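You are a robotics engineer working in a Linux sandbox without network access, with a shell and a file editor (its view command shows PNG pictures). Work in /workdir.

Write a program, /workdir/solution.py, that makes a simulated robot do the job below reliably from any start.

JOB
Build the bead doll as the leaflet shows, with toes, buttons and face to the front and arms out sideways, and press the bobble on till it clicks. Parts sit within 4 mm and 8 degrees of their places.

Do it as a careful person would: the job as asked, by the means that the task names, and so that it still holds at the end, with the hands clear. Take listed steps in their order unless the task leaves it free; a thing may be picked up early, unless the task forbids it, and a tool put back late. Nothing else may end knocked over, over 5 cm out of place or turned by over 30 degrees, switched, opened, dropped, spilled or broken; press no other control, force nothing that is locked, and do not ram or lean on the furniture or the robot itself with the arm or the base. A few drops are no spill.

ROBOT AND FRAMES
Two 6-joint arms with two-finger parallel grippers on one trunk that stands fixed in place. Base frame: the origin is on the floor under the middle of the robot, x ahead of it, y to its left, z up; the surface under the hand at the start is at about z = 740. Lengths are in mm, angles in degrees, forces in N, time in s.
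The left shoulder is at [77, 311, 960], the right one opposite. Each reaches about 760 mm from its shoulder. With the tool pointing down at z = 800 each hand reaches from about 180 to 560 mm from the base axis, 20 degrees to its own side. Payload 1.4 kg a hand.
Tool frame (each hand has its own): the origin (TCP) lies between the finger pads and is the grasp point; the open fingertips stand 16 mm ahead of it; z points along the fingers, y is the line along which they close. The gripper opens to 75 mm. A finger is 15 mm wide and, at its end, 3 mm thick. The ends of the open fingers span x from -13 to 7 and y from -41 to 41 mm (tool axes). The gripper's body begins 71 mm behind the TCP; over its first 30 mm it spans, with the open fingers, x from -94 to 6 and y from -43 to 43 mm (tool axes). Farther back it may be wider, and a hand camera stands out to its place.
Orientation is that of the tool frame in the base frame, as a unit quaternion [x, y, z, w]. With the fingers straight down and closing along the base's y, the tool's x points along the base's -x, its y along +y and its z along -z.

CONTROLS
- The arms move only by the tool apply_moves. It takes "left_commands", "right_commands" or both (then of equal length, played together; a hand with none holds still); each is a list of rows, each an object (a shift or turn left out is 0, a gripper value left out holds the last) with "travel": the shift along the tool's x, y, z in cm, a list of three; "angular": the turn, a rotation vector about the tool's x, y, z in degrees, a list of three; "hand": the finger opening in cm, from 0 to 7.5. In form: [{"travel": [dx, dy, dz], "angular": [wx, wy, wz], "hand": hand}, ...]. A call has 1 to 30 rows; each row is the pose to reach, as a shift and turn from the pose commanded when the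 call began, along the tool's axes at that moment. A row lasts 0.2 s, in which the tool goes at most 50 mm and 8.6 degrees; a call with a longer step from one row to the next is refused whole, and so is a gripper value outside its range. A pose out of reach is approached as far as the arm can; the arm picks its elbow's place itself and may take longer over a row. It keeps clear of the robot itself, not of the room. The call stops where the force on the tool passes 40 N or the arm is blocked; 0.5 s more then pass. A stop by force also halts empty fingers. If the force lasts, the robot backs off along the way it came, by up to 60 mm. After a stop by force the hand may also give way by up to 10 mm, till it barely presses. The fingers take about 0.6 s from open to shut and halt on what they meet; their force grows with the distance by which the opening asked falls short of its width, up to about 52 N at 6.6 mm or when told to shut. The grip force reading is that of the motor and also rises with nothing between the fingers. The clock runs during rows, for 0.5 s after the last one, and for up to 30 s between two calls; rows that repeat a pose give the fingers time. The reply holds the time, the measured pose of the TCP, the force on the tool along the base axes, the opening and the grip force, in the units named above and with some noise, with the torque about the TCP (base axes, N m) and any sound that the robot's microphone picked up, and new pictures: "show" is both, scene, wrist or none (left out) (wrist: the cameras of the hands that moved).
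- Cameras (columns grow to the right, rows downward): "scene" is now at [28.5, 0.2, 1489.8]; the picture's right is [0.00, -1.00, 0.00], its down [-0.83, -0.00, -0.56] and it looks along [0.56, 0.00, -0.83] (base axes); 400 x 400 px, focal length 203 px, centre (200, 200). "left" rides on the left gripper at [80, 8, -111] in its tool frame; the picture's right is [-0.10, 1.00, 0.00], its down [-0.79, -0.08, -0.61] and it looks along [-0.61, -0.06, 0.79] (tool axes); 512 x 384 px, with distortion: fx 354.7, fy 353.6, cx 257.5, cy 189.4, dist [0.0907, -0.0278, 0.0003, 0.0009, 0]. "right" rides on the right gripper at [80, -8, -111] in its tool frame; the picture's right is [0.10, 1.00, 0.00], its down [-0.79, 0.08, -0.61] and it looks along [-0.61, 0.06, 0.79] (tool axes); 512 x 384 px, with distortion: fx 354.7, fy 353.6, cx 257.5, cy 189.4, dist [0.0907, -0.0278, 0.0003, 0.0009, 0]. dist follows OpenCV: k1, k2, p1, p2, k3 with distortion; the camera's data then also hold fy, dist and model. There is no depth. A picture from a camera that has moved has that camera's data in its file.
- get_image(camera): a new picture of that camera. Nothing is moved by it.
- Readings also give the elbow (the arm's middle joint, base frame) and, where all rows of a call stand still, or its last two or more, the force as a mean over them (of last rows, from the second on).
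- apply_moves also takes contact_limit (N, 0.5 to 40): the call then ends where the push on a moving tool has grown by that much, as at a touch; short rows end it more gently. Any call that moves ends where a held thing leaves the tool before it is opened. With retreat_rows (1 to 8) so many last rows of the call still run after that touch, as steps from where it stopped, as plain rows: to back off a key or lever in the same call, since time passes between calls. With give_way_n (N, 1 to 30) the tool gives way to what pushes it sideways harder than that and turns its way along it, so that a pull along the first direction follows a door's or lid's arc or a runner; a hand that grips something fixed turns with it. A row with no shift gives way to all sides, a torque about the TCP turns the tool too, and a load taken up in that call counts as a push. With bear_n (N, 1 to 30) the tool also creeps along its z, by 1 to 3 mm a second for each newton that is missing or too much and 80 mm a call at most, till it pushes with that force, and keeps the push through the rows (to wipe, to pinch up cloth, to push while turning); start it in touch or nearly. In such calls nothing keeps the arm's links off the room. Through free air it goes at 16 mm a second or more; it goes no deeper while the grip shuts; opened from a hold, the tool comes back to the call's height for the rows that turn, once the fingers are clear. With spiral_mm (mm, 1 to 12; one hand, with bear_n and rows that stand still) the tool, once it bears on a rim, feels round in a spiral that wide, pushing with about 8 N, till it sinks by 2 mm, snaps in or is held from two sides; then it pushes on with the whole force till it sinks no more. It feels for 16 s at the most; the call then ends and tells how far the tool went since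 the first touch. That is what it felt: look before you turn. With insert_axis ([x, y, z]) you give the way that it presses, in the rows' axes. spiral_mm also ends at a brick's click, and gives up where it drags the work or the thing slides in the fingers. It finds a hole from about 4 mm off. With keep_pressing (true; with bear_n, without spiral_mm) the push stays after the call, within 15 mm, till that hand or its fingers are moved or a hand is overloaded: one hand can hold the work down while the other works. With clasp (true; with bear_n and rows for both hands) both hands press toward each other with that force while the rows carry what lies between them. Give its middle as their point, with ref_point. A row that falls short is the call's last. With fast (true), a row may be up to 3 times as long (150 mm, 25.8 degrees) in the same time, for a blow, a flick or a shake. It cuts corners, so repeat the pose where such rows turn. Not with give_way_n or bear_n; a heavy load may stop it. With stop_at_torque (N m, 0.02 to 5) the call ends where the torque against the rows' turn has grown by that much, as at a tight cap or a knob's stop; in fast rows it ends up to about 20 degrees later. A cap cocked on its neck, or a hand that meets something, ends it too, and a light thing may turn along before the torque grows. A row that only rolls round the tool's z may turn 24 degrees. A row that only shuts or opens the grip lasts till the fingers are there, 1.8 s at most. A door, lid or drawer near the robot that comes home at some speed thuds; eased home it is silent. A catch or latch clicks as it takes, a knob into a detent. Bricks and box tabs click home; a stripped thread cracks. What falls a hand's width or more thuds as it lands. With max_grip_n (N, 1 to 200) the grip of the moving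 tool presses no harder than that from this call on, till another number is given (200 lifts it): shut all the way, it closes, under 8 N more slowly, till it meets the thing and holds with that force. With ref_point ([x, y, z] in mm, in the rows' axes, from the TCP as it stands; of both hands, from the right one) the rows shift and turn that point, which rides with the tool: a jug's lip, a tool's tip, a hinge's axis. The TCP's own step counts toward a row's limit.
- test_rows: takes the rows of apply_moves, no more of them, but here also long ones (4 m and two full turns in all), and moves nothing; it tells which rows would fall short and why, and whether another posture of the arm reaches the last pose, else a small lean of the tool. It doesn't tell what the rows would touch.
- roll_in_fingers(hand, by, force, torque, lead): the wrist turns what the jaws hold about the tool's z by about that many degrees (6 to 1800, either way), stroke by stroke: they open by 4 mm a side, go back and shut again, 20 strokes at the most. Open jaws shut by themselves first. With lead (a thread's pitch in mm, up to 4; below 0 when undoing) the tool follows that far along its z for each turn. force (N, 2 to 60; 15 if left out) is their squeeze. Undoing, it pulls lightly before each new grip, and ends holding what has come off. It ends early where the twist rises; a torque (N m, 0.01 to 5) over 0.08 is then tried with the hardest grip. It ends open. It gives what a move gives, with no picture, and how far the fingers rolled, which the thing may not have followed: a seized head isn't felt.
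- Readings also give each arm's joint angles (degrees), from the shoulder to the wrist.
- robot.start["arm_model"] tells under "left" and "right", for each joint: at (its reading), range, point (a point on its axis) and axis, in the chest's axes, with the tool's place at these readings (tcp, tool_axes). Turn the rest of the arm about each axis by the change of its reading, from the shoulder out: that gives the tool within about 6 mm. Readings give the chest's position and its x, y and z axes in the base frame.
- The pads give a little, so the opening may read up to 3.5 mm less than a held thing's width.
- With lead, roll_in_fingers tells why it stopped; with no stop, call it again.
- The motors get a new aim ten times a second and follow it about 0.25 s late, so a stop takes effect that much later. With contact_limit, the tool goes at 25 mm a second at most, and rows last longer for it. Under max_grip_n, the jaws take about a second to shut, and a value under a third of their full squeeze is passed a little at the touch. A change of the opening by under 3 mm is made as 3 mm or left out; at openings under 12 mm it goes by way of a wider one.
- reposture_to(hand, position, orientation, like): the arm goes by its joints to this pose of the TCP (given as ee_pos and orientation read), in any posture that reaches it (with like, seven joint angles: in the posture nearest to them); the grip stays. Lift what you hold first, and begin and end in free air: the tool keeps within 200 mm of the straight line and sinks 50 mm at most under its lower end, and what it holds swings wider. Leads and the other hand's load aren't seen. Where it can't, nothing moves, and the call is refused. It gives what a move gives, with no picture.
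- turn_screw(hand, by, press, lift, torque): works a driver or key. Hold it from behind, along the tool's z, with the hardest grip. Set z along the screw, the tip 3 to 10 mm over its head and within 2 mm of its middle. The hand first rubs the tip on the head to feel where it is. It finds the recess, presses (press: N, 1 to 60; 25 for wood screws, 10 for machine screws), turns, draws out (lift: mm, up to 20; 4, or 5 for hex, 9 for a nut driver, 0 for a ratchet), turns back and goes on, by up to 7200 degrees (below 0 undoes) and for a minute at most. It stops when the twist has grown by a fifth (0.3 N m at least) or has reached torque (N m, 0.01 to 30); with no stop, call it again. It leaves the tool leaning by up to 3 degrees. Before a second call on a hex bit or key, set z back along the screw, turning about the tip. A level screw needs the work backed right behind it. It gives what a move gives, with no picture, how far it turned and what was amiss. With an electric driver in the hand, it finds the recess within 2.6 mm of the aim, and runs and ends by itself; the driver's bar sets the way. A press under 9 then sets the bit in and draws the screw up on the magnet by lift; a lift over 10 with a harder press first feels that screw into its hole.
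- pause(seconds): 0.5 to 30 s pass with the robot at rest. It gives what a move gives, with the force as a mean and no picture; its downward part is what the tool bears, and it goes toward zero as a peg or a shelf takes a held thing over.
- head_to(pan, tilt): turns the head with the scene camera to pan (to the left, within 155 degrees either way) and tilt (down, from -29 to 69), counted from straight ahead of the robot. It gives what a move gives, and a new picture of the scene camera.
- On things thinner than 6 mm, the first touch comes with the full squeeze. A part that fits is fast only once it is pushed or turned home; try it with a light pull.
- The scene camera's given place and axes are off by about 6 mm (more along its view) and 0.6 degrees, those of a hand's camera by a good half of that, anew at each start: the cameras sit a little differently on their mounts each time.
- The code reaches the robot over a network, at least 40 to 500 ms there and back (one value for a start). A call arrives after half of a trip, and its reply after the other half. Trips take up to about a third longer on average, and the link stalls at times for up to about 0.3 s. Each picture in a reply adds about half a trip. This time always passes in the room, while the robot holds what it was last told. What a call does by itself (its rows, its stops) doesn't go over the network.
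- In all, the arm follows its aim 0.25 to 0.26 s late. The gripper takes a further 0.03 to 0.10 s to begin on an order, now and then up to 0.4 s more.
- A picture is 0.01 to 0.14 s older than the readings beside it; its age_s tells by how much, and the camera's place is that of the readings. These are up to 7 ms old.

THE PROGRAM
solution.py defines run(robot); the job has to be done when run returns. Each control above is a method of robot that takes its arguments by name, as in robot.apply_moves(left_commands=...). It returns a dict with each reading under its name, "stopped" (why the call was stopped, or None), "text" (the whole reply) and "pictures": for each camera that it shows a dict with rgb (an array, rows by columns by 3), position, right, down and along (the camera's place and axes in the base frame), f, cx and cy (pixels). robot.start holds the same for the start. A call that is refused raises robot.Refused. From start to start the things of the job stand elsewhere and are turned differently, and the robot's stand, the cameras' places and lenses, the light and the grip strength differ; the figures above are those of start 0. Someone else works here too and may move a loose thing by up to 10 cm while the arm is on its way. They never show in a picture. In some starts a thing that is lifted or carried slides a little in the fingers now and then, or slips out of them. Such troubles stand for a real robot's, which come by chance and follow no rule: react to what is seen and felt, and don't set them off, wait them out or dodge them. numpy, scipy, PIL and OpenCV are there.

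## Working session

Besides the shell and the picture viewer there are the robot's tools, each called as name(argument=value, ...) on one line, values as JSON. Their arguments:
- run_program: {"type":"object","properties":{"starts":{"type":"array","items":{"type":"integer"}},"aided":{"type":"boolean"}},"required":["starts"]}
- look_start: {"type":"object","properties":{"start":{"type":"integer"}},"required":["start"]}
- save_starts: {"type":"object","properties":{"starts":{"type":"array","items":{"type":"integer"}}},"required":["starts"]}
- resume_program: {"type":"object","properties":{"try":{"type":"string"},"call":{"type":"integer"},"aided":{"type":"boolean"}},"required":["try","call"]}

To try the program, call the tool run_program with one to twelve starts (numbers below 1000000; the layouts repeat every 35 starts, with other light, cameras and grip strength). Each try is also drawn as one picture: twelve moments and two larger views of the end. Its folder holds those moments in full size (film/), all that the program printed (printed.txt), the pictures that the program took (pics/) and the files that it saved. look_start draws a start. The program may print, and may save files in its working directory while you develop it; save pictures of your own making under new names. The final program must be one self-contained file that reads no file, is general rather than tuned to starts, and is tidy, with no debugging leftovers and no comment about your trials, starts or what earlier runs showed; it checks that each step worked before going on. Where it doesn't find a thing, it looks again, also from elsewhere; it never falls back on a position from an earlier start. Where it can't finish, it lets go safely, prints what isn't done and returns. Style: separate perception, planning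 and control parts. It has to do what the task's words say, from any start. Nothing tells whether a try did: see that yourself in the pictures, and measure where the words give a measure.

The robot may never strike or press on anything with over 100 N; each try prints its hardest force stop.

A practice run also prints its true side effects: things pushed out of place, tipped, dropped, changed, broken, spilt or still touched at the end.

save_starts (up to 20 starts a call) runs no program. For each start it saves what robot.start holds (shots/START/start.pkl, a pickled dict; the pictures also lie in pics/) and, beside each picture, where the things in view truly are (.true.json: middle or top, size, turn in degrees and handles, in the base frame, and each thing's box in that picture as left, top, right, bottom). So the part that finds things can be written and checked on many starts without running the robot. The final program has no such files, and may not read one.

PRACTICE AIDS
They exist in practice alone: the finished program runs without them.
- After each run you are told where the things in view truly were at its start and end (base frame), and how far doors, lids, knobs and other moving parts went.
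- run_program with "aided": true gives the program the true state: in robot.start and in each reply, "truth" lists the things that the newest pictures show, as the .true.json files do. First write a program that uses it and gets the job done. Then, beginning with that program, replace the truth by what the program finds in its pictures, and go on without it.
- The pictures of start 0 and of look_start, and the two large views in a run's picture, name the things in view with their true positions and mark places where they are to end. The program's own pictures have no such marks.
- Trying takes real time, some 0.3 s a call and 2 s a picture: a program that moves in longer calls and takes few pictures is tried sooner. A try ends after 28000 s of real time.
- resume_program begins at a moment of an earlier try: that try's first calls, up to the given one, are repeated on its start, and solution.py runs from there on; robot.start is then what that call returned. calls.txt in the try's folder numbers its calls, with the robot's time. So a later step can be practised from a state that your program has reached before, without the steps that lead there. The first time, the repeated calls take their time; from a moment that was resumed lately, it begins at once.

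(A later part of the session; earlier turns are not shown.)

```bash
cd /workdir; cat src/job.py
```

```text
from hands import *
# ---- begin
# ======================================================================================
# The job
# ======================================================================================
class Builder:
    GRIP_FORCE, FULL_GRIP, PRESS_FORCE = 30.0, 200.0, 27.0
    MOST_MOVES, MOST_TROUBLES, MOST_SEARCHES = 160, 12, 3

    def __init__(self, robot):
        self.hands = Hands(robot)
        self.scene, self.world, self.arms = self.hands.scene, self.hands.world, self.hands.arms
        self.doll = self.attempt = None
        self.exits, self.searches = {}, 0

    def note(self, *words):
        pass

    # ---------------------------------------------------------------- looking
    def survey(self):
        sightings = self.hands.first_survey()
        self.scene.calibrate(sightings)
        self.scene.take_stock(sightings)
        if self.scene.wanted():
            self.scene.take_stock(sightings, self.scene.wanted())
        self.hands.sync()
        if self.scene.wanted():
            self.search([], everywhere=True)
        if not self.world.of_kind("plinth"):
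            raise Trouble("the plinth was not found")
        self.doll = Doll(self.world)

    def search(self, spots, everywhere):
        """Look for the missing parts round some spots, and then, if asked, all over the table."""
        self.note("search", None, self.scene.wanted(), spots)
        grid = [np.array([x, y, TABLE + 20]) for x in (270, 430, 590) for y in (-200, -40, 120, 280, 420)] * everywhere
        grid.sort(key=lambda spot: np.linalg.norm(spot - (spots or [(430, 100, TABLE)])[0]))
        sightings = []
        for spot, near in [(spot, near) for spot in spots for near in (220.0, 300.0)] + [(spot, 260.0) for spot in grid]:
            for _ in range(2):
                across = spot - sightings[-1].camera[:3, 3] if sightings else None
                sighting = self.hands.view(spot[None], near=near, across=across)
                sightings = sightings[-5:] + [sighting] * bool(sighting)
            wanted = self.scene.wanted()
            haunts = {kind: self.doll.haunts(kind) for kind in wanted} if self.doll else {}
            for body in self.scene.take_stock(sightings, wanted, haunts):
                self.note("found", body)
                if self.doll:
                    self.doll.adopt(body)
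            self.hands.sync()
            if not self.scene.wanted():
                return

    def find(self, body, everywhere=True):
        """Look for a part that is not where it was."""
        body.misses, body.mounted, before = max(body.misses, 1), False, body.place
        self.search([apply(before, middle_of(body.kind)[None])[0]], everywhere)
        if body is not self.doll.plinth:
            self.doll.adopt(body)
        elif body.misses or np.linalg.norm(body.place[:2, 3] - before[:2, 3]) < 1e-3:
            body.mounted = True
        else:
            self.doll.follow_plinth(before)

    def examine(self, body):
        """Look at a part from new sides until it is sure where it stands and which way it faces."""
        body.examined, around = True, turn(Z, np.arange(0.0, 360.0, 30.0))[:, :, 0]
        for _ in range(4):
            if body.misses > 1 or (body.faced and body.confirmed):
                return
            middle = apply(body.place, middle_of(body.kind)[None])
            offsets = np.reshape(body.seen_from, (-1, 3)) - middle
            known = (np.exp(3 * unit(offsets) @ around.T) / np.linalg.norm(offsets, axis=1)[:, None] ** 2).sum(0)
            self.hands.view(middle, facing=around[known.argmin()])

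    def inspect(self, bodies):
        """See from the doll's front that some of its parts are where they were left; look for those that are not."""
        unseen = set(bodies)
        for angle in (0, 50, -50):
            targets = np.array([apply(body.place, middle_of(body.kind)[None])[0] for body in unseen])
            sighting = self.hands.view(targets, facing=turn(Z, angle) @ self.doll.front, near=150.0 + np.ptp(targets[:, 2]))
            unseen = {body for body in unseen if not (sighting and body in sighting.fits and body.faced)}
            if not unseen:
                break
        for body in bodies:
            self.note("checked", body, body not in unseen)
        return unseen

    def check_load(self, body, slip=1.0):
        """See where a carried part now sits in the fingers."""
        self.feel_load(body)
        self.doll.carried(body, slip)
        sighting = self.hands.look(body.holder)
        for wider in (3.0, 7.0):
            if body not in sighting.fits and body.misses:
                self.doll.carried(body, wider)
                self.scene.take_in([sighting])
        return sighting

    def feel_load(self, body):
        if self.arms[body.holder].opening < max(1.2, 0.4 * body.width - 2):
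            self.doll.dropped(body)
            raise Trouble(f"the {body.kind} has slipped out of the fingers")

    # ---------------------------------------------------------------- taking a part
    def fetch(self, body, grasp):
        """Close a hand on a part, where it stands or where the other hand holds it."""
        hands, side, arm = self.hands, grasp.side, self.arms[grasp.side]

        def target(distance=0.0):
            hands.sync()
            return shifted(self.world.pose_of(body) @ grasp.grip, out * distance)

        def recheck(shift, angle, sure=True):
            sighting = hands.look(side)
            step = step_between(planned, target())
            if sure and body not in sighting.fits and not (body.mounted or body.holder):
                body.misses += 1
            if (body.misses and not body.holder) or np.linalg.norm(step[:3]) > shift or np.linalg.norm(step[3:]) > angle:
                raise Trouble(f"the {body.kind} is not as it was")

        planned = self.world.pose_of(body) @ grasp.grip
        self.attempt, body.misses = (body, side, planned), 0
        if body.holder:
            out, clear = -planned[:3, 2], Relay.STAND_OFF - HOVER
            arm.set_fingers(min(OPEN, grasp.width + Relay.SLACK))
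            hands.go_to(side, target(Relay.STAND_OFF))
        else:
            hands.park(opposite(side))
            out, clear = hands.way_out(side, body, planned, grasp.width)
            if hands.draw_near(side, target(clear + HOVER)):
                recheck(12, 14, False)
            arm.set_fingers(hands.widest(side, [target(), target(clear / 2)], grasp.width, [body]))
            hands.go_to(side, target(clear + HOVER))
        self.exits[side] = target(clear + HOVER)
        for distance in (min(clear + 4, 24) if body.holder else clear + 4, 0):
            recheck(12, 14, distance > 0)
            hands.glide(side, target(distance), PAD, across=1.5)
        hands.settle(side, target(), PAD, 1.0, 1.0, 1.5)
        recheck(12, 14, False)
        hands.settle(side, target(), PAD, 0.8, 0.8, 1.2)
        self.note("before closing", body)
        opening = arm.opening
        arm.set_fingers(0, self.GRIP_FORCE)
        hands.sync()
        if not -4.5 < arm.opening - grasp.width < 2.5:
            arm.set_fingers(opening)
            self.world.loosen([body], spread_of(3, 0.5, 2, 8))
            raise Trouble(f"the fingers did not close round the {body.kind}")
        del self.exits[side]
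        body.lay = self.world.pose_of(body)[:3, :3]
        self.doll.grasped(body, side, apply(grasp.grip, PAD[None])[0], grasp.width)
        hands.look(side)
        self.note("closed", body)

    def lift(self, body):
        """Take a held part straight up off the table or off its peg."""
        hands, side, stop = self.hands, body.holder, self.doll.departure(body)
        body.aloft = not stop.peg
        hands.glide(side, shifted(hands.tool(side), Z * stop.rise), body.place[:3, 3], across=1.0 if stop.peg else 3.0)
        body.aloft = True
        self.check_load(body)
        self.note("lifted", body)

    def hand_over(self, body, move):
        hands, giver = self.hands, body.holder
        self.attempt = body, giver, move.place @ move.grasp.grip
        hands.park(opposite(giver))
        hands.go_to(giver, move.place @ inverse(body.place))
        self.check_load(body)
        self.fetch(body, move.taker)
        self.exits[giver] = hands.tool(giver) @ pose(-Z * Relay.STAND_OFF)
        self.arms[giver].set_fingers(min(OPEN, move.grasp.width + Relay.SLACK))
        self.back_out(giver)
        hands.park(giver)
        self.check_load(body)
        self.note("handed over", body)

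    # ---------------------------------------------------------------- leaving a part
    def deliver(self, body, move):
        """Bring a held part to a stop, and let it go there."""
        hands, side = self.hands, body.holder
        support, tip = move.stop.peg or (None, 0.0)
        relative = inverse(support.place) @ move.place if support else move.place
        mouth = MOUTHS.get(body.kind, 0.0)

        def tool_at(height):
            seat = support.place @ relative @ pose(Z * height) if support else shifted(relative, Z * height)
            return seat @ inverse(body.place)

        def hole():
            return apply(body.place, mouth * Z[None])[0]

        self.attempt, self.arms[side].heard = (body, side, tool_at(0)), ""
        if body.aloft:
            hands.park(opposite(side))
            hands.go_to(side, tool_at(move.stop.rise))
            self.check_load(body)
            self.note("hover", body)
            if support:
                self.thread(body, support, tip - mouth, tool_at, hole)
        body.aloft = False
        try:
            hands.glide(side, tool_at(move.drop + 2.5), hole())
            self.check_load(body, 0.5)
            hands.settle(side, tool_at(move.drop + (1.8 if support else 1.0)), hole(), 1.0, 1.6 if support else 1.0, 1.2)
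        except Trouble:
            self.note("held up", body)
            if not body.holder or not (support and self.doll.departure(body).shares_peg(move.stop)):
                raise
        self.note("lowered", body)
        if body.kind == "bobble" and support:
            self.press(body)
        self.release(body, support, relative)

    def thread(self, body, support, tip, tool_at, hole):
        """Put a part's hole over the tip of a peg, with the free hand's camera watching from the side."""
        hands, side = self.hands, body.holder

        def watch():
            sightings = [self.check_load(body, 0.4)] + [hands.look(opposite(side)) for _ in range(bool(watched))]
            return any(part in sighting.fits for sighting in sightings for part in self.doll.parts)

        point = apply(tool_at(tip), hole()[None])[0]
        watched = hands.view(point + np.outer([-12, 0, 12], Z), opposite(side), across=point - self.world.arms[side].camera()[:3, 3])
        if self.doll.plinth.misses > 1 and not (watched and support in watched.fits):
            raise Trouble("the plinth is not where it was")
        body.aloft = False
        hands.glide(side, tool_at(tip + 5), hole(), across=1.5)
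        for attempt in range(6):
            hands.settle(side, tool_at(tip + 3.5), hole(), 1.0, 1.5, 1.2)
            if not watch():
                self.doll.plinth.misses += 2
                raise Trouble("the plinth is not where it was")
            feeler = np.r_[turn(Z, 120.0 * attempt)[:2, 0], 0] * (attempt > 1) * 1.6
            hands.settle(side, shifted(tool_at(tip + 2), feeler), hole(), 0.7, 1.5, 1.0)
            self.note("aligned", body)
            try:
                hands.glide(side, shifted(tool_at(max(tip - 9, 2.5)), feeler), hole(), stride=4.0)
            except Trouble:
                self.feel_load(body)
            if watched:
                self.doll.carried(body, 0.5)
                hands.look(opposite(side))
            else:
                self.check_load(body, 0.5)
            offset = (inverse(tool_at(tip) @ body.place) @ self.world.pose_of(body))[:3, 3]
            self.note("entered", body, offset)
            if offset[2] < -4.5 and np.hypot(*offset[:2]) < 4:
                return hands.park(opposite(side))
            self.doll.rocked()
            hands.glide(side, shifted(hands.tool(side), Z * (4 - offset[2])), hole(), across=2.0)
        raise Trouble(f"the {body.kind} does not go onto its peg")

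    def press(self, body):
        """Push the bobble home."""
        arm = self.arms[body.holder]
        if "snap" not in arm.heard:
            arm.set_fingers(0, self.FULL_GRIP)
            arm.press(body.place[:3, 3], self.PRESS_FORCE, "snap")
            self.hands.sync()
        self.doll.clicked = "snap" in arm.heard
        self.note("pressed", body, arm.heard)

    def release(self, body, support, relative):
        hands, side, arm = self.hands, body.holder, self.arms[body.holder]
        tool = hands.tool(side)
        out, clear = hands.way_out(side, body, tool, body.width)
        self.exits[side] = shifted(tool, out * (clear + HOVER))
        opening = hands.widest(side, [tool, shifted(tool, out * clear / 2)], body.width)
        self.doll.released(body, support, relative)
        arm.set_fingers(opening, self.GRIP_FORCE)
        self.back_out(side)
        arm.set_fingers(hands.widest(side, [hands.tool(side)], arm.opening, most=25.0))
        seen = body in hands.look(side).fits
        self.note("released", body)
        if not support:
            body.misses, body.examined, body.seen_from = body.misses + (not seen), False, body.seen_from[-2:]
        elif (not seen or body.kind in ("head", "wig", "bobble")) and self.inspect([body]) and body.misses:
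            self.find(body)

    def back_out(self, side):
        """Draw an empty hand away from the parts, along the way that it came or that was chosen for it."""
        hands, goal = self.hands, self.exits.pop(side)
        tool = hands.tool(side)
        way = goal[:3, 3] - tool[:3, 3]
        length = np.linalg.norm(way)
        if length > HOVER:
            hands.glide(side, shifted(tool, way * (length - HOVER + 3) / length), PAD, across=1.5)
        hands.glide(side, shifted(tool, way), PAD, stride=25.0, across=3.0)

    # ---------------------------------------------------------------- the steps
    def set_aside(self, body):
        """Put a part down at a free place on the table."""
        for _ in range(2 - bool(body.holder)):
            if body.holder and not body.aloft:
                self.lift(body)
            move = self.doll.plan_aside(body, self.hands.parking)
            self.note("plan", body, move)
            if move is None:
                raise Trouble(f"there is no way to put the {body.kind} aside")
            if body.holder:
                self.deliver(body, move)
            else:
                self.fetch(body, move.grasp)

    def advance(self, bodies):
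        """Make the next move with one of the parts of a step."""
        body = bodies[0]
        if not body.holder and not body.mounted:
            if body.misses:
                return self.find(body)
            if not body.examined:
                return self.examine(body)
            if self.doll.burden(body):
                return self.set_aside(self.doll.burden(body))
        body.corrections += body.mounted
        move = self.doll.plan(body, self.hands.parking)
        self.note("plan", body, move)
        if body.holder and not body.aloft and not (move and move.stop and self.doll.departure(body).shares_peg(move.stop)):
            self.lift(body)
        elif move and not body.holder:
            self.fetch(body, move.grasp)
        elif move:
            (self.hand_over if move.taker else self.deliver)(body, move)
        elif not body.mounted:
            self.attempt, body.examined = (body, None, np.eye(4)), False
            obstacle = body if body.holder else self.doll.neighbour(body)
            if obstacle:
                self.set_aside(obstacle)
            raise Trouble(f"no way was found to move the {body.kind}")

    def recover(self):
        """After trouble: get the empty hands clear, and note what was lost."""
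        self.hands.sync()
        for side in list(self.exits):
            self.back_out(side)
        for body in filter(None, map(self.world.held_by, SIDES)):
            self.feel_load(body)

    def tend_strays(self, kind):
        """Deal with what is in the way of the next step: a wrong part in a hand, or things that have been moved."""
        held = [body for body in self.world.bodies if body.holder]
        if held and held[0].kind != kind:
            self.set_aside(held[0])
        elif self.doll.plinth.misses > 1 and (not held or held[0].aloft):
            self.find(self.doll.plinth)
            self.doll.plinth.misses = 0
        elif not held:
            for body in self.world.bodies:
                if body.misses > 1 and not body.mounted and body.kind != kind and not body.sought:
                    body.sought = True
                    self.find(body, everywhere=False)

    def build(self):
        """Work until every part sits in its place, or until trying again is of no use."""
        approved = None
        for _ in range(self.MOST_MOVES):
            try:
                self.recover()
                self.tend_strays(self.doll.next_kind()[0])
                kind, bodies = self.doll.next_kind()
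                self.note("next", None, kind)
                if kind in ("bobble", None) and approved != [kind]:
                    approved = [kind]
                    self.inspect([part for part in self.doll.parts if part.kind in ("shoe", "bodice", "arm")])
                    self.inspect([part for part in self.doll.parts if part.kind in ("head", "wig", "hat", "bobble")])
                elif kind is None:
                    return
                elif bodies and not (bodies[0].misses and not bodies[0].holder and not bodies[0].mounted):
                    self.advance(bodies)
                elif self.searches == self.MOST_SEARCHES:
                    return print(f"The {kind} cannot be found.")
                else:
                    self.find(bodies[0]) if bodies else self.search([], everywhere=True)
                    self.searches = (self.searches + 1) * (kind in self.scene.wanted())
            except Trouble as trouble:
                self.note("trouble", None, trouble)
                if self.attempt:
                    body, *grasp = self.attempt
                    body.troubles.append(grasp)
                    if len(body.troubles) > self.MOST_TROUBLES:
                        return print(f"Giving up: {trouble}.")

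    def finish(self):
        """Put down what is still held, and take both hands out of the way."""
        for side in SIDES:
            for action in (self.recover, lambda: self.world.held_by(side) and self.set_aside(self.world.held_by(side)),
                           lambda: self.hands.park(side)):
                try:
                    action()
                except Trouble as trouble:
                    print(f"While tidying up: {trouble}.")


def run(robot):
    builder = Builder(robot)
    try:
        builder.survey()
        builder.build()
    except Trouble as trouble:
        print(f"Stopped: {trouble}.")
    builder.finish()
    undone = builder.doll.undone() if builder.doll else list(STEP_OF)
    print(f"Not done: {', '.join(undone)}." if undone else "The doll is built and the bobble has clicked.")
```

```bash
cd /workdir; cat src/doll.py
```

```text
from planning import *
# ---- begin
# ======================================================================================
# Planning, part 3: where the parts belong, and where they may be put down on the way
# ======================================================================================
# The leaflet's steps: the part, the part whose peg it goes on, its place there, and the height of the peg's tip.
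Step = namedtuple("Step", "kind support sideways height tip")
STEPS = [Step("shoe", "plinth", 15, 16.0, 85), Step("stocking", "plinth", 15, 31.0, 85),
         Step("skirt", "plinth", 0, 66.7, 85), Step("flounce", "skirt", 0, 40.2, 175),
         Step("sash", "skirt", 0, 55.2, 175), Step("bodice", "skirt", 0, 64.2, 175),
         Step("arm", "bodice", 27, 19.8, 34.1), Step("ruff", "skirt", 0, 100.0, 175),
         Step("head", "skirt", 0, 107.5, 175), Step("wig", "skirt", 0, 113.2, 175),
         Step("hat", "skirt", 0, 146.8, 175), Step("bobble", "skirt", 0, 164.5, 175)]
STEP_OF = {step.kind: step for step in STEPS}
# How far up in a hollow part its hole begins.
MOUTHS = {"wig": 26.0}
HOVER = 22.0


class Doll:
    def __init__(self, world):
        self.world, self.clicked = world, False
        self.plinth = world.of_kind("plinth")[0]
        if self.plinth.place[0, 1] < 0:
            world.spin(self.plinth, 180.0, 2.0)
        self.plinth.mounted = True
        self.table_top = ConvexHull([body.place[:2, 3] for body in world.bodies] + [(300, 0), (400, -50), (400, 100)]).equations

    @property
    def parts(self):
        return [self.plinth] + [body for body in self.world.bodies if body.mounted and body is not self.plinth]

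    @property
    def front(self):
        return -self.plinth.place[:3, 1]

    def seats(self, kind):
        """The places for a kind of part, each as a stop."""
        step = STEP_OF[kind]
        support = self.world.of_kind(step.support)[0]
        to_front = wrap(yaw_of(self.plinth.place) - yaw_of(support.place))
        free_fall = 0 if KINDS[kind].period or kind == "bobble" else 60
        return [Stop(support.place @ upright((sign * step.sideways, 0, step.height), to_front + 180.0 * (kind == "arm" and sign < 0)),
                     step.tip - step.height + HOVER, drop=free_fall, peg=(support, step.tip - step.height))
                for sign in ((-1, 1) if step.sideways else (0,))]

    def misfit(self, body):
        """How far a part is from the nearest of its seats: sideways, upwards and in yaw."""
        offset = min((inverse(seat.place) @ self.world.pose_of(body) for seat in self.seats(body.kind)),
                     key=lambda offset: np.linalg.norm(offset[:2, 3]))
        period = KINDS[body.kind].period
        yaw = (yaw_of(offset) + body.front + period / 2) % period - period / 2 if period else 0.0
        return np.hypot(*offset[:2, 3]), offset[2, 3], yaw

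    def sits(self, body, height=4.0, angle=8.0):
        if not body.mounted or (body.kind == "bobble" and not self.clicked):
            return False
        _, above, yaw = self.misfit(body)
        return abs(above) < height and abs(yaw) < angle

    def next_kind(self):
        """The first kind in the leaflet's order that wants work. A part is set right more readily before it is covered."""
        for step, following in zip(STEPS, [*STEPS[1:], None]):
            covered = following and any(body.mounted for body in self.world.of_kind(following.kind))
            bodies = self.world.of_kind(step.kind)
            wanting = [body for body in bodies if not body.mounted
                       or (body.corrections < 4 and not self.sits(body, *((3.6, 6.5) if covered else (2.8, 4.0))))]
            if wanting or len(bodies) < KINDS[step.kind].count:
                return step.kind, sorted(wanting, key=lambda body: (not body.holder, not body.mounted, body.misses))
        return None, []

    def undone(self):
        return [step.kind for step in STEPS if sum(map(self.sits, self.world.of_kind(step.kind))) < KINDS[step.kind].count]

    def goals(self, body):
        """The seats that no other part has taken, for each way round that the part may sit."""
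        taken = [other.place[:2, 3] for other in self.world.of_kind(body.kind) if other.mounted and other is not body]
        turns = (0.0, 180.0) if KINDS[body.kind].period == 180 else (0.0,)
        return [Stop(seat.place @ upright((0, 0, 0), angle - body.front), seat.rise, drop=seat.drop, peg=seat.peg)
                for seat in self.seats(body.kind) if all(np.linalg.norm(seat.place[:2, 3] - at) > 10 for at in taken)
                for angle in turns]

    def haunts(self, kind):
        """Poses on the doll's pegs in which a part that was let go over them may have come to rest."""
        if not any(body.mounted for body in self.world.of_kind(STEP_OF[kind].support if kind in STEP_OF else None)):
            return []
        yaws = np.arange(0.0, 360.0, 30.0) if kind in SHAPED else [0.0]
        return [seat.place @ upright((0, 0, height), yaw) for seat in self.seats(kind)
                for height in np.arange(0, seat.peg[1], 7.0) for yaw in (yaws if height < 10 else [0.0])]

    def departure(self, body):
        """A part's present pose as a stop, with the height it must be lifted to come off a peg."""
        place = self.world.pose_of(body)
        pegs = [(self.plinth, (0,) if body.kind == "skirt" else (-15, 15), 85)]
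        for kind, sideways, tip in (("rest", (-26, 26), 65), ("bodice", (-27, 27), 34.1), ("skirt", (0,), 175)):
            pegs += [(support, sideways, tip) for support in self.world.of_kind(kind) if support is not body]
        for support, sideways, tip in pegs:
            x, y, z = (inverse(self.world.pose_of(support)) @ place)[:3, 3]
            threaded = 5 < z < tip - MOUTHS.get(body.kind, 0) - 3 and tilt_of(place) < 25
            if threaded and np.hypot(np.abs(x - np.array(sideways)).min(), y) < 4.5:
                return Stop(place, tip - z + HOVER, peg=(support, tip - z))
        return Stop(place)

    def adopt(self, body):
        """A part that was found anew belongs to the doll if it is on one of the pegs that are meant for it."""
        if body.kind in STEP_OF and any(support.mounted for support in self.world.of_kind(STEP_OF[body.kind].support)):
            body.mounted = any(self.departure(body).shares_peg(seat) for seat in self.seats(body.kind))

    def follow_plinth(self, before):
        """The plinth was found at a new place, and what stands on it has gone along."""
        self.plinth.mounted, off = True, wrap(yaw_of(before) - yaw_of(self.plinth.place))
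        self.world.spin(self.plinth, *((180.0 * (abs(off) > 90), 2.0) if self.plinth.faced else (off, 10.0)))
        self.plinth.faced = True
        for body in self.parts[1:]:
            body.place, body.misses = self.plinth.place @ inverse(before) @ body.place, 0
        self.world.loosen(self.parts, spread_of(2, 0.02, 0.02, 5))

    def grasped(self, body, side, centre, width):
        """The fingers have closed on a part, and have pushed that point of it to their middle."""
        body.aloft = bool(body.holder)
        if body.holder:
            self.world.transfer(body, None)
        self.world.loosen([body], spread_of(0.4, 0.3, 0.6, 3.0), body.place @ pose(centre))
        self.world.transfer(body, side)
        self.world.loosen([body], np.diag([0, 3.0, 0, 1.0, 0, 1.0]) ** 2, self.world.arms[side].tool() @ pose(PAD))
        self.world.constrain(lambda place: apply(place, centre[None])[0, 1:2], [body], [0.3])
        body.mounted, body.width = False, width

    def carried(self, body, slip):
        """A held part may have slid between the pads."""
        spread = np.diag([1.0, 0.1, 1.0, 0.3, 1.5, 0.5]) ** 2 * slip ** 2
        self.world.loosen([body], spread, self.world.arms[body.holder].tool() @ pose(PAD))

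    def dropped(self, body):
        self.world.put(body, upright((*self.world.pose_of(body)[:2, 3], TABLE)), spread_of(1, 1, 1, 1))
        body.misses = 3

    def released(self, body, support, relative):
        """A part has been let go, and has sunk to its place on a peg or on the table."""
        world = self.world
        world.transfer(body, None)
        body.fallen, body.mounted = bool(tilt_of(body.place) > 25), bool(support)
        world.loosen([body], spread_of(2.0, 30.0, 2.0, 2.5))
        if support:
            self.rocked()
            world.constrain(lambda own, base: step_between(base @ relative, own)[:5], [body, support], [0.5, 0.5, 1.5, 1.2, 1.2])
        else:
            world.constrain(lambda own: np.r_[own[2, 3] - relative[2, 3], (own[2, :3] - relative[2, :3])[:2] * 57],
                            [body], [2, 8, 8] if body.fallen else [0.15, 0.15, 0.15])
            world.loosen([body], spread_of(4, 0, 0, 8) * body.fallen)

    def rocked(self):
        """Work on the doll may have shifted it, leant its spindle, and turned its beads."""
        self.world.loosen(self.parts, spread_of(0.8, 0.02, 0.02, 0.3))
        upper = [part for part in self.parts if part.kind not in ("plinth", "shoe", "stocking")]
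        if upper:
            self.world.loosen(upper, spread_of(0.3, 0.1, 0.5, 0.5), self.world.of_kind("skirt")[0].place)
        for part in self.parts[1:]:
            self.world.loosen([part], spread_of(0.15, 0.05, 0.2, 1.0), part.place)
            part.votes *= 0.3

    def spots(self, body, count=5):
        """Free places on the table, spread over where the hands reach well."""
        grid = np.stack(np.meshgrid(np.arange(230.0, 600.0, 15.0), np.arange(-260.0, 400.0, 15.0)), -1).reshape(-1, 2)
        grid = grid[(grid @ self.table_top[:, :2].T + self.table_top[:, 2]).max(1) < -5]
        others = [apply(other.place, skin_points(other.kind))[:, :2] for other in self.world.bodies
                  if other is not body and not other.holder]
        room = cKDTree(np.vstack(others)).query(grid)[0] - np.linalg.norm(skin_points(body.kind)[:, :2], axis=1).max()
        room = np.minimum(room, np.linalg.norm(grid - self.plinth.place[:2, 3], axis=1) - 100)
        merit, spots = np.where(room > 8, np.minimum(room, 40) - np.abs(grid[:, 0] - 370) / 12, -np.inf), []
        while len(spots) < count and np.isfinite(merit.max()):
            spots.append(grid[merit.argmax()])
            merit[np.linalg.norm(grid - spots[-1], axis=1) < 85] = -np.inf
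        return spots

    def lay_bys(self, body):
        """Stops on the table where a part can be left and gripped anew. An arm cannot stand, and is laid as it lay."""
        if body.kind == "arm":
            lying = pose(axes=body.lay) @ pose(-middle_of("arm"))
            ways = [(shifted(lying, Z * (1 - apply(lying, skin_points("arm"))[:, 2].min())), 2.0)] * body.fallen
        else:
            ways = [(np.eye(4), 0.0)] + [(way, 2.0) for way in attitudes(body.kind)[1:] if 70 < tilt_of(way) < 110] * body.fallen
        return [Stop(upright((*spot, TABLE), yaw) @ way, cost=cost) for spot in self.spots(body) for way, cost in ways
                for yaw in (np.arange(0.0, 360.0, 30.0) if KINDS[body.kind].period or cost else [0.0])]

    def burden(self, body):
        """A fallen part that lies on this one, if there is any."""
        cloud = apply(body.place, skin_points(body.kind))
        for other in self.world.bodies:
            if other.fallen and other is not body and not (other.holder or other.misses or body.mounted):
                points = apply(other.place, skin_points(other.kind))
                if points[:, 2].mean() > cloud[:, 2].mean() and cKDTree(cloud[:, :2]).query(points[:, :2])[0].min() < 3:
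                    return other

    def neighbour(self, body):
        """The nearest loose part that may be in the fingers' way, if there is any."""
        loose = [(np.linalg.norm(other.place[:2, 3] - body.place[:2, 3]), other.slot.start, other) for other in self.world.bodies
                 if other is not body and other.kind in STEP_OF and not (other.mounted or other.misses or other.holder)
                 and (other.fallen or other.kind != "arm")]
        return min(loose)[2] if loose and min(loose)[0] < 110 else None

    def plan_aside(self, body, parking):
        """The move that puts a part down at a free place."""
        stops = [stop for stop in self.lay_bys(body)
                 if body.holder or np.linalg.norm(stop.place[:2, 3] - body.place[:2, 3]) > 60]
        return Journey(self.world, body, None if body.holder else self.departure(body), stops, parking).solve() if stops else None

    def plan(self, body, parking):
        """The next move of a part towards its seat: directly if that is easy, else by lay-bys or from hand to hand."""
        here, goals = self.departure(body), self.goals(body)
        own = [Stop(goal.place, 0.0, drop=goal.drop, peg=goal.peg) for goal in goals if here.shares_peg(goal)]
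        if own:
            journey = Journey(self.world, body, None if body.holder else Stop(here.place, 0.0), own, parking)
            if KINDS[body.kind].period == 360:
                journey.add([Stop(own[0].place @ upright((0, 0, 0), yaw), 0.0, peg=own[0].peg) for yaw in range(30, 360, 30)])
            move = journey.solve()
            if move or not body.holder:
                return move
        journey = Journey(self.world, body, None if body.holder else here, goals, parking)
        moves = [journey.solve()]
        if (not moves[0] or moves[0].cost > Journey.LEG + 2) and body.kind != "arm":
            journey.add(self.lay_bys(body))
            moves.append(journey.solve())
        if not moves[-1] or moves[-1].cost > 2 * Journey.LEG + 2:
            moves.append(Relay(journey).solve())
        return min(filter(None, moves), key=lambda move: move.cost, default=None)
```

```bash
cd /workdir; cat src/planning.py
```

```text
from world import *
from scipy.spatial import cKDTree
from scipy.spatial.distance import cdist
# ---- begin
# ======================================================================================
# Planning, part 1: free space and ways through it. The robot is a set of balls (x, y, z, radius).
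# ======================================================================================
def balls(points, radius):
    points = np.reshape(points, (-1, 3))
    return np.c_[points, np.full(len(points), radius)]


def thinned(points, spacing):
    return points[np.unique(np.round(points / spacing), axis=0, return_index=True)[1]]


@lru_cache(None)
def finger_balls():
    tip, root = finger_shape(0)[2:]
    return np.vstack([balls(thinned(tip.skin(2.5), 1.8), 0.8), balls(thinned(root.skin(4.5), 4.5), 1.6)])


def hand_balls(side, opening, fine=True):
    camera, half = np.array(CAMERA_BOX[side]), opening / 2
    body = [balls([(-44, 0, z) for z in range(-110, -200, -22)], 36), balls(camera, 22),
            balls(np.linspace((-10, 0, -122), camera, 5), 16)]
    if not fine:
        return np.vstack([*body, *[balls([(x, sign * (half + y), z) for sign in (-1, 1)], radius) for x, y, z, radius in
                                   ((-5, 2, 2, 17), (-18, 8, -28, 30), (-15, 12, -68, 32), (-70, 12, -70, 34))]])
    finger = finger_balls() + [0, half, 0, 0]
    palm = [(x, y, -77) for x in np.linspace(-88, 0, 9) for y in np.linspace(-half - 19, half + 19, 9)]
    return np.vstack([finger, finger * [1, -1, 1, 1], balls(palm, 13), *body])


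def link_balls(arm, q):
    """Balls along the arm, from the foot of its shoulder to the wrist."""
    _, points, axes = arm.chain.forward(q + arm.bend(q))
    foot, shoulder, elbow, knuckle = np.moveaxis(points[..., :4, :], -2, 0)
    wrist, swing = apply(arm.chain.pose(q + arm.bend(q)), np.array([[-44, 0, -166.3]]))[..., 0, :], axes[..., 4, :]
    centres = [foot - 50 * Z, foot, *np.linspace(shoulder, elbow, 7), *np.linspace(elbow, knuckle, 7)[1:],
               (knuckle + wrist) / 2 + 45 * swing, wrist + 60 * swing, wrist]
    return apply(arm.base(), np.stack(centres, -2)), np.array([62] * 3 + [46] * 6 + [42] * 6 + [38] * 3)


class Space:
    """What one arm has to keep clear of: the parts, the furniture, and the robot itself."""

    AROUND = turn(Z, np.arange(0.0, 360.0, 10.0))[:, :2, 0]

    def __init__(self, world, side, without=(), other_posture=None):
        self.side, self.arm = side, world.arms[side]
        standing = [body for body in world.bodies if body.holder != side and body not in without]
        self.tree = cKDTree(np.vstack([np.zeros(3), *[apply(world.pose_of(body), skin_points(body.kind))
                                                      for body in standing]]))
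        corners = [world.pose_of(body)[:2, 3] for body in world.bodies] + [(60, 300), (60, -300), (420, 0)]
        self.extent = (np.array(corners) @ self.AROUND.T).max(0)
        other = world.arms[opposite(side)]
        q = other.q if other_posture is None else other_posture
        hand, (links, radii) = hand_balls(opposite(side), other.opening, False), link_balls(other, q)
        self.other = np.vstack([apply(other.tool(q), hand[:, :3]), links]), np.r_[hand[:, 3], radii]

    def room_gaps(self, points, radii):
        """Clearance to what is not modelled: the leaflet leans back behind the parts, and the robot's stand is near."""
        x, y, z = np.moveaxis(points, -1, 0)
        outside = (points[..., :2] @ self.AROUND.T - self.extent).max(-1)
        leaflet = np.maximum(0.84 * (75 + 0.65 * (z - TABLE) - outside), z - 1040)
        stand = np.minimum(np.hypot(np.maximum(x - 159, 0), np.maximum(z - 856, 0)), np.maximum(x - 50, np.abs(y) - 130))
        return (np.minimum(leaflet, stand) - radii).min(-1)

    def gaps(self, q, opening, load=None, reach=16.0):
        """For each posture: the clearance of the arm and its load to the parts, up to reach, and to the table."""
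        tools = self.arm.tool(q)
        fine, coarse = hand_balls(self.side, opening), hand_balls(self.side, opening, False)
        if load is not None:
            fine = np.vstack([fine, balls(apply(load.place, thinned(skin_points(load.kind), 4.0)), 1.5)])
        links, link_radii = link_balls(self.arm, q)
        hand = apply(tools, coarse[:, :3])
        body, radii = np.concatenate([hand, links[:, 8:]], 1), np.r_[coarse[:, 3], link_radii[8:]]
        gaps = np.minimum(self.room_gaps(body, radii), self.between(body, radii, *self.other) - 12)
        own = np.linalg.norm(hand[:, :, None] - links[:, None, :8], axis=-1) - coarse[:, 3, None] - link_radii[:8]
        gaps = np.minimum(np.minimum(gaps, own.min((1, 2)) - 4), reach)
        points, table = apply(tools, fine[:, :3]), np.zeros(len(q))
        for group, sizes in ((points[:, fine[:, 3] < 5], fine[fine[:, 3] < 5, 3]),
                             (points[:, fine[:, 3] >= 5], fine[fine[:, 3] >= 5, 3] + 4), (links[:, 8:], link_radii[8:] + 5)):
            live = gaps > 0
            distance = self.tree.query(group[live], distance_upper_bound=reach + sizes.max())[0]
            gaps[live] = np.minimum(gaps[live], (distance - sizes).min(1, initial=reach))
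        low = np.minimum((points[..., 2] - (fine[:, 3] + 6) * (fine[:, 3] > 5)).min(1), (links[..., 2] - link_radii).min(1))
        return gaps, low - TABLE

    @staticmethod
    def between(points, radii, others, other_radii):
        distance = cdist(points.reshape(-1, 3), others).reshape(len(points), -1, len(others))
        return (distance - radii[:, None] - other_radii).min((1, 2))

    def route(self, start, goal, opening, load=None, narrow=0.0, height=0.0):
        """Postures that lead from one to another through free air, or None. The clearance has to grow with the
        distance from both ends, once that is more than narrow. Away from the ends the way keeps to that height."""
        def gaps(q):
            return np.minimum(*self.gaps(np.array(q), opening, load, 25.0))

        def length(a, b):
            return np.linalg.norm((a - b) * [7, 8, 6, 4, 3, 1.5], axis=-1)

        ends, end_gaps = np.array([start, goal]), gaps([start, goal])
        tips = self.arm.tool(ends)[:, :3, 3]

        def high(q):
            at = self.arm.tool(q)[:, :3, 3]
            ramps = tips[:, 2] - 12 + 0.7 * np.maximum(cdist(at[:, :2], tips[:, :2]) - 25, 0)
            return at[:, 2] > np.minimum(ramps.min(1), TABLE + height)

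        def free(a, b):
            way = np.linspace(a, b, int(length(a, b) / 14) + 2)
            needed = np.minimum(20, (end_gaps - 2 + 0.05 * np.maximum(length(way[:, None], ends) - narrow, 0)).min(1))
            return high(way).all() and all((gaps(way[k::4]) >= needed[k::4]).all() for k in range(min(4, len(way))))

        if free(start, goal):
            return [goal]
        chance, tools, known = np.random.default_rng(0), self.arm.tool(ends), {}
        backs = unit(np.cross(Z, tools[:, :3, 1]))
        nodes, room = self.arm.posture(np.vstack([shifted(tools, Z * up + backs * back) for up in (0, 45, 90, 135, 180)
                                                  for back in (0, 60) if up or back]))
        nodes = np.vstack([ends, nodes[(room > 2) & high(nodes) & (gaps(nodes) > 20)]])
        for spread in (0.0, 0.6, 1.2):
            if spread:
                mixed = (start + chance.uniform(-0.1, 1.1, (80, 1)) * (goal - start)
                         + spread * (chance.normal(size=(80, 6)) * [12, 12, 12, 15, 12, 12] + [0, -14, -14, 5, 0, 0]))
                mixed = mixed[(self.arm.chain.room(mixed) > 3) & high(mixed)]
                nodes = np.vstack([nodes, mixed[gaps(mixed) > 20]])
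            lengths, budget = length(nodes[:, None], nodes), len(known) + 90
            totals = lengths[0, 2:, None] + 0.8 * lengths[2:, 2:] + lengths[1, 2:]
            for a, b in np.array(np.unravel_index(totals.ravel().argsort(), totals.shape)).T + 2:
                edges = [(0, a), (1, b), (a, b)][:2 + (a != b)]
                if all(known.get(edge, True) for edge in edges) and len(known) < budget:
                    for edge in edges:
                        known[edge] = edge in known or free(*nodes[list(edge)])
                        if not known[edge]:
                            break
                    else:
                        return [nodes[a], nodes[b], goal][int(a == b):]


def viewpoints(world, side, other_posture, targets, across=None, facing=None, near=190.0):
    """Postures from which a hand's camera sees some points well, each with a cost. The line of sight is to be
    at right angles to across, or opposite to facing, if these are given."""
    arm, space, middle = world.arms[side], Space(world, side, (), other_posture), targets.mean(0)
    grid = np.meshgrid(np.arange(0, 360, 15.0), [-30, -15, 0, 15, 30, 45, 60], [22.0, 33.0], [-18.0, 0.0, 18.0],
                       near + np.array([0, 35, 70, 110, 160]))
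    heading, pitch, ahead, aside, distance = (values.ravel() for values in grid)
    axes = tool_axes(heading, pitch)
    sight = (axes @ turn(Y, -ahead) @ turn(X, aside))[:, :, 2]
    cameras = middle - distance[:, None] * sight
    q, room = arm.posture(pose(cameras - axes @ arm.mount()[:3, 3], axes))
    cost = (distance / 100 + np.abs(aside) / 60 + ((sight[:, 2] + 0.5) / 0.35) ** 2 + np.clip(12 - room, 0, 12) / 12
            + np.linalg.norm(q - arm.q, axis=1) / 400)
    if across is not None:
        cost += 3 * (unit(sight[:, :2]) @ unit(across[:2])) ** 2
    if facing is not None:
        cost += 3 * (1 + unit(sight[:, :2]) @ unit(facing[:2]))
    usable = np.flatnonzero((room > 4) & ((ahead < 30) | (aside == 0)))
    usable = usable[np.argsort(cost[usable])][:400]
    other = world.arms[opposite(side)]
    screens = [(other.tool(other_posture), finger_shape(round(other.opening)) + palm_shape(round(other.opening)))]
    screens += [(body.place, bulk(body.kind)) for body in world.bodies
                if not body.holder and 45 < np.linalg.norm(body.place[:3, 3] - middle) < 130]
    found = []
    for batch in np.array_split(usable, len(usable) // 40 + 1):
        for k in batch[np.minimum(*space.gaps(q[batch], OPEN)) > 14] if len(batch) else ():
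            offsets = targets - cameras[k]
            hit = cast([(shifted(place, -cameras[k]), solids) for place, solids in screens], unit(offsets))[0]
            found.append((cost[k] + 5 * np.mean(hit < np.linalg.norm(offsets, axis=1) - 3), k))
        if len(found) > 25:
            break
    return [(cost, side, q[k]) for cost, k in sorted(found)[:4]]


# ======================================================================================
# Planning, part 2: grips, and the fewest moves that bring a part to where it belongs
# ======================================================================================
PAD = np.array([0.0, 0.0, 10.5])
AZIMUTHS = np.arange(0.0, 360.0, 10.0)

# A way to grip: the point between the pads, the width there, the height under which the fingertips may not go,
# how far the fingers may close off the part's x (or y), a lean of the axis that is gripped round, and a cost.
Hold = namedtuple("Hold", "centre width floor off_x off_y lean cost", defaults=(0, 180, -1, 0, 0))
HOLDS = {
    "shoe": [Hold((0, 0, 8), 20.4, 0, 20), Hold((0, -9.7, 6), 39.8, 0, -1, 0, cost=1.5)],
    "stocking": [Hold((0, 0, 24), 18), Hold((0, 0, 11), 18, cost=3.0)],
    "skirt": [Hold((0, 0, 100), 5.8), Hold((0, 0, 125), 5.8, cost=0.4)],
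    "flounce": [Hold((0, 0, 4), 49.7)],
    "sash": [Hold((0, 0, 4), 28.4)],
    "bodice": [Hold((0, 0, 25), 30.8, 0, -1, 50)],
    "arm": [Hold((0, 0, 7.4), 19.2, -9, -1, 40), Hold((18, 0, -15.6), 8.4, -99, lean=-9.3, cost=1.5),
            Hold((18.9, 0, -21), 8.4, -99, lean=-9.3, cost=1.5)],
    "ruff": [Hold((0, 0, 4), 41)],
    "head": [Hold((0, 0, 15.8), 38)],
    "wig": [Hold((0, 0, 13), 45.8, 0, 20), Hold((0, 0, 22), 44.4, 16, cost=2.0)],
    "hat": [Hold((0, 0, 10), 29.6, 3), Hold((0, 0, 1), 54, -9, cost=6.0)],
    "bobble": [Hold((0, 0, 8.5), 19.4)],
}


class Grips:
    """Poses of the tool in a part's frame, by column (a hold and a pitch) and azimuth."""

    def __init__(self, kind, pitches):
        tools, self.widths, costs = [], [], []
        tree, top = cKDTree(skin_points(kind)), skin_points(kind)[:, 2].max()
        for hold in HOLDS[kind]:
            off_x = np.abs(AZIMUTHS % 180 - 90)
            allowed = (off_x <= hold.off_x) | (90 - off_x <= hold.off_y)
            hand = hand_balls("left", hold.width + 9)
            for pitch in pitches:
                tool = pose(hold.centre, turn(Y, hold.lean) @ tool_axes(AZIMUTHS, pitch)) @ pose(-PAD - 2 * Z * bool(hold.lean))
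                tips = apply(tool[0], np.array([(x, 0, FINGER[0][0]) for x in FINGER[0][1:3]]))[:, 2]
                tool = shifted(tool, Z * max(0, hold.floor + 1.8 - tips.min()) * (-45 < pitch < 75))
                tool = shifted(tool, Z * min(0, top - 1.8 - tips.max()) * (not -135 < pitch < 135))
                gaps = (tree.query(apply(tool, hand[:, :3]), distance_upper_bound=45)[0] - hand[:, 3]).min(1)
                tools.append(tool)
                self.widths.append(hold.width)
                costs.append(np.where(allowed & (gaps > 1.0), hold.cost + 2 / np.maximum(gaps, 0.1) - 0.5, np.inf))
        self.tools, self.costs = np.array(tools), np.array(costs)


@lru_cache(None)
def grips(kind, all_round):
    return Grips(kind, np.arange(-180.0, 180.0, 10.0) if all_round else np.arange(-30.0, 71.0, 10.0))


class Stop:
    """A pose in which a part can be let go. It is reached straight down from rise, and may drop the last bit.
    A peg is given as the part that it belongs to and the height of its tip."""

    def __init__(self, place, rise=35.0, cost=0.0, drop=0.0, peg=None):
        self.place, self.rise, self.cost, self.drop, self.peg = place, rise, cost, drop, peg

    def shares_peg(self, other):
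        return bool(self.peg and other.peg and self.peg[0] is other.peg[0]
                    and np.linalg.norm(self.place[:2, 3] - other.place[:2, 3]) < 8)


Grasp = namedtuple("Grasp", "cost side grip width")
# A move ends at a stop, or in the air where the other hand takes the part with its own grasp.
Move = namedtuple("Move", "cost grasp place stop drop taker", defaults=(None, 0.0, None))


class Journey:
    """The search for the cheapest sequence of moves of a part, by either hand, by way of stops."""

    LEG = 6.0

    def __init__(self, world, body, start, goals, parking):
        self.world, self.body, self.round = world, body, not KINDS[body.kind].period
        self.spaces = [Space(world, side, [body], parking[opposite(side)]) for side in SIDES]
        table = grips(body.kind, body.fallen or body.kind == "arm")
        self.tools, self.widths, self.grip_costs = table.tools, np.array(table.widths), table.costs
        if body.holder:
            self.tools = np.vstack([self.tools, (upright((0, 0, 0), AZIMUTHS) @ inverse(body.place))[None]])
            self.widths = np.r_[self.widths, body.width]
            self.grip_costs = np.vstack([self.grip_costs, np.where((AZIMUTHS == 0) | self.round, 0, np.inf)])
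        self.start, self.goals = start, goals
        self.stops, self.costs, self.drops, self.checked = [], {}, {}, {}
        self.add([start] * bool(start) + goals)

    def add(self, stops):
        """Cost of each grip of each hand at these stops, as far as reach and earlier trouble go."""
        for stop in stops:
            tools = stop.place @ self.tools
            costs = np.full((2, *self.grip_costs.shape), np.inf)
            likely = np.isfinite(self.grip_costs) & (tools[..., 2, 2] < 0.05) & (np.abs(tools[..., 2, 1]) < 0.45)
            tools = tools[likely]
            pitch = np.degrees(np.arctan2(-tools[:, 2, 0], -tools[:, 2, 2]))
            for k, space in enumerate(self.spaces):
                room = space.arm.posture(np.array([shifted(tools, Z * h) for h in (0, stop.rise + 8)]))[1].min(0)
                cost = (self.grip_costs[likely] + ((pitch - 25) / 55) ** 2) / 2 + 8 / np.maximum(room, 1)
                for side, tool in self.body.troubles:
                    cost += 3.0 * (side == space.side) * (np.abs((tools - tool)[:, :3] * [1, 1, 1, 0.008]).max((1, 2)) < 0.4)
                costs[k][likely] = np.where(room > (2.5 if self.body.holder else 4), cost, np.inf)
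            self.stops.append(stop)
            self.costs[stop], self.drops[stop] = costs, np.zeros(costs.shape)
            self.checked[stop] = ~np.isfinite(costs)

    def check(self, stop, side, column):
        """Add the cost of tight room, for all azimuths of one column."""
        space, picked = self.spaces[side], (side, column, ~self.checked[stop][side, column])
        tools = (stop.place @ self.tools[column])[picked[2]]
        heights = np.r_[np.arange(0, stop.drop + 1, 12.0), stop.drop + min(stop.rise, 20)]
        q = space.arm.posture(np.vstack([shifted(tools, Z * height) for height in heights]))[0]
        gaps, table = (values.reshape(len(heights), -1) for values in space.gaps(q, self.widths[column] + 4, reach=10.0))
        gaps = np.minimum.accumulate(np.where(table > 0.6, gaps, 0)[::-1])[::-1][:-1]
        extra = np.where(gaps > 0.7, 4 / np.maximum(gaps, 0.1) + heights[:-1, None] / 25, np.inf)
        self.costs[stop][picked] += extra.min(0)
        self.drops[stop][picked] = heights[extra.argmin(0)]
        self.checked[stop][side, column] = True

    def exact(self, stop):
        for side, column in np.argwhere(~self.checked[stop].all(-1)):
            self.check(stop, side, column)
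        return self.costs[stop]

    def cheapest(self):
        """The best way by the costs known so far, as (stop, index of the grip) for each taking and leaving."""
        full = np.array([self.costs[stop] for stop in self.stops])
        costs = (full.min(-1, keepdims=True) if self.round else full).reshape(len(self.stops), -1)
        own = np.array([stop.cost for stop in self.stops])
        remaining, onward = np.where([stop in self.goals for stop in self.stops], own, np.inf), {}
        for _ in range(5 if len(self.stops) > len(self.goals) + 1 - bool(self.body.holder) else 0):
            arriving = costs + remaining[:, None]
            leaving = costs + arriving.min(0) + self.LEG + own[:, None]
            for k in np.flatnonzero(leaving.min(1) < remaining - 1e-6):
                if self.stops[k] not in (self.start, *self.goals):
                    remaining[k], onward[k] = leaving[k].min(), leaving[k].argmin()
        arriving = costs + remaining[:, None]
        shape = (*full.shape[1:3], 1 if self.round else len(AZIMUTHS))
        if self.start:
            grip = (costs[0] + arriving.min(0)).argmin()
            total, visits = costs[0, grip] + arriving[:, grip].min(), [(0, grip)]
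        else:
            grip = np.ravel_multi_index((SIDES.index(self.body.holder), shape[1] - 1, 0), shape)
            total, visits = arriving[:, grip].min(), []
        while np.isfinite(total):
            k = arriving[:, grip].argmin()
            visits.append((k, grip))
            if k not in onward:
                break
            grip = onward[k]
            visits.append((k, grip))
        indices = [(self.stops[k], *np.unravel_index(grip, shape)) for k, grip in visits]
        return total, [(stop, (side, column, self.costs[stop][side, column].argmin() if self.round else azimuth))
                       for stop, side, column, azimuth in indices]

    def solve(self):
        """The first move of the best way, or None."""
        while True:
            total, visits = self.cheapest()
            if not np.isfinite(total):
                return None
            unchecked = [(stop, index) for stop, index in visits if not self.checked[stop][index]]
            for stop, index in unchecked:
                if not self.checked[stop][index]:
                    self.check(stop, *index[:2])
            if not unchecked:
                break
        (_, taken), (stop, left) = visits[0], visits[bool(self.start)]
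        grip = self.tools[taken[1:]] if self.start else inverse(self.body.place)
        place = stop.place @ self.tools[left[1:]] @ inverse(grip)
        return Move(total, Grasp(0.0, SIDES[left[0]], grip, self.widths[left[1]]), place, stop, self.drops[stop][left])


@lru_cache(None)
def swept_hand(width):
    """A hand that opens from a width to let a part go: a tree of its fingers' points, and its larger balls."""
    finger = thinned(finger_balls()[finger_balls()[:, 2] > -40, :3], 3.0)
    points = [(finger + Y * (width + slack) / 2) * [1, sign, 1] for sign in (-1, 1) for slack in (0, Relay.SLACK)]
    large = np.vstack([hand_balls(side, width + Relay.SLACK, False) for side in SIDES])
    return cKDTree(np.vstack(points)), large[large[:, 2] < -50]


class Relay:
    """The search for a way to pass a part from hand to hand, once or twice, between taking and leaving it."""

    SLACK, STAND_OFF, PASS = 16.0, 60.0, 5.0

    def __init__(self, journey):
        self.journey, self.world, self.body = journey, journey.world, journey.body
        self.chance = np.random.default_rng(len(self.body.troubles))

    def some(self, costs, count):
        """So many cheap grasps for each hand, with some variety."""
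        grasps = []
        for side, table in zip(SIDES, costs):
            order = (table + self.chance.uniform(0, 2.5, table.shape)).argsort(None)[:count]
            grasps += [Grasp(table[k], side, self.journey.tools[k], self.journey.widths[k[0]])
                       for k in zip(*np.unravel_index(order, table.shape)) if np.isfinite(table[k])]
        return grasps

    def crowding(self, a, b):
        """The cost of the tight room between two hands that hold the part at once."""
        relative = inverse(a.grip) @ b.grip
        if a.side == b.side or relative[2, 2] > 0.15:
            return np.inf
        (tree, large), (other_tree, other_large) = swept_hand(a.width), swept_hand(b.width)
        if Space.between(apply(relative, other_large[:, :3])[None], other_large[:, 3], large[:, :3], large[:, 3]) < 15:
            return np.inf
        gap = min(tree.query(apply(relative, other_tree.data), distance_upper_bound=14)[0].min(), 14) - 1
        return self.PASS + 14 / gap + relative[2, 2] / 2 if gap > 3 else np.inf

    def meeting(self, a, b):
        """A pose of the part in which both hands get at it with room to spare, or None."""
        places = pose(self.chance.uniform((280, -140, 880), (480, 220, 1100), (6000, 3)),
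                      Rotation.from_quat(self.chance.normal(size=(6000, 4))).as_matrix())
        places = places[np.linalg.norm(places[:, :2, 3] - self.world.of_kind("plinth")[0].place[:2, 3], axis=1) > 100]
        q, room = zip(*[self.world.arms[grasp.side].posture(places @ grasp.grip @ pose(-back * Z))
                        for grasp in (a, b) for back in (0, self.STAND_OFF)])
        room = np.min(room, 0)
        for k in np.argsort(places[:, 2, 3] / 25 - np.minimum(room, 22))[:25]:
            ways = [Space(self.world, grasp.side, [self.body], other[k]).gaps(own[k][None], grasp.width + self.SLACK)
                    for grasp, own, other in ((a, q[1], q[2]), (b, q[3], q[0])) if room[k] > 8]
            if ways and np.min(ways) > 10:
                return places[k]

    def first_move(self, chains):
        """Of chains of grasps, each after its cost, the best in which the hands can meet."""
        for cost, *chain in sorted(chains, key=lambda chain: chain[0])[:12]:
            if np.isfinite(cost):
                places = [self.meeting(a, b) for a, b in zip(chain, chain[1:])]
                if all(place is not None for place in places):
                    return Move(cost, chain[0], places[0], taker=chain[1])

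    def solve(self):
        journey, body = self.journey, self.body
        known = slice(None, -1 if body.holder else None)
        ends = np.min([journey.exact(goal)[:, known] for goal in journey.goals], 0)
        leaves = self.some(ends.min(-1, keepdims=True) + 0 * AZIMUTHS if journey.round else ends, 60)
        if body.holder:
            takes = [Grasp(0.0, body.holder, inverse(body.place), body.width)]
        else:
            takes = self.some(journey.exact(journey.start), 30)
        move = self.first_move([(a.cost + self.crowding(a, b) + b.cost, a, b) for a in takes for b in leaves])
        if move is None and takes and leaves:
            chains = []
            for middle in self.some([journey.grip_costs[known] / 4] * 2, 220):
                firsts, lasts = ([grasp for grasp in grasps if grasp.side != middle.side][:14] for grasps in (takes, leaves))
                if firsts and lasts:
                    before, after = ([grasp.cost + self.crowding(grasp, middle) for grasp in grasps] for grasps in (firsts, lasts))
                    chains.append((min(before) + middle.cost + min(after), firsts[np.argmin(before)], middle,
                                   lasts[np.argmin(after)]))
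            move = self.first_move(chains)
        return move
```

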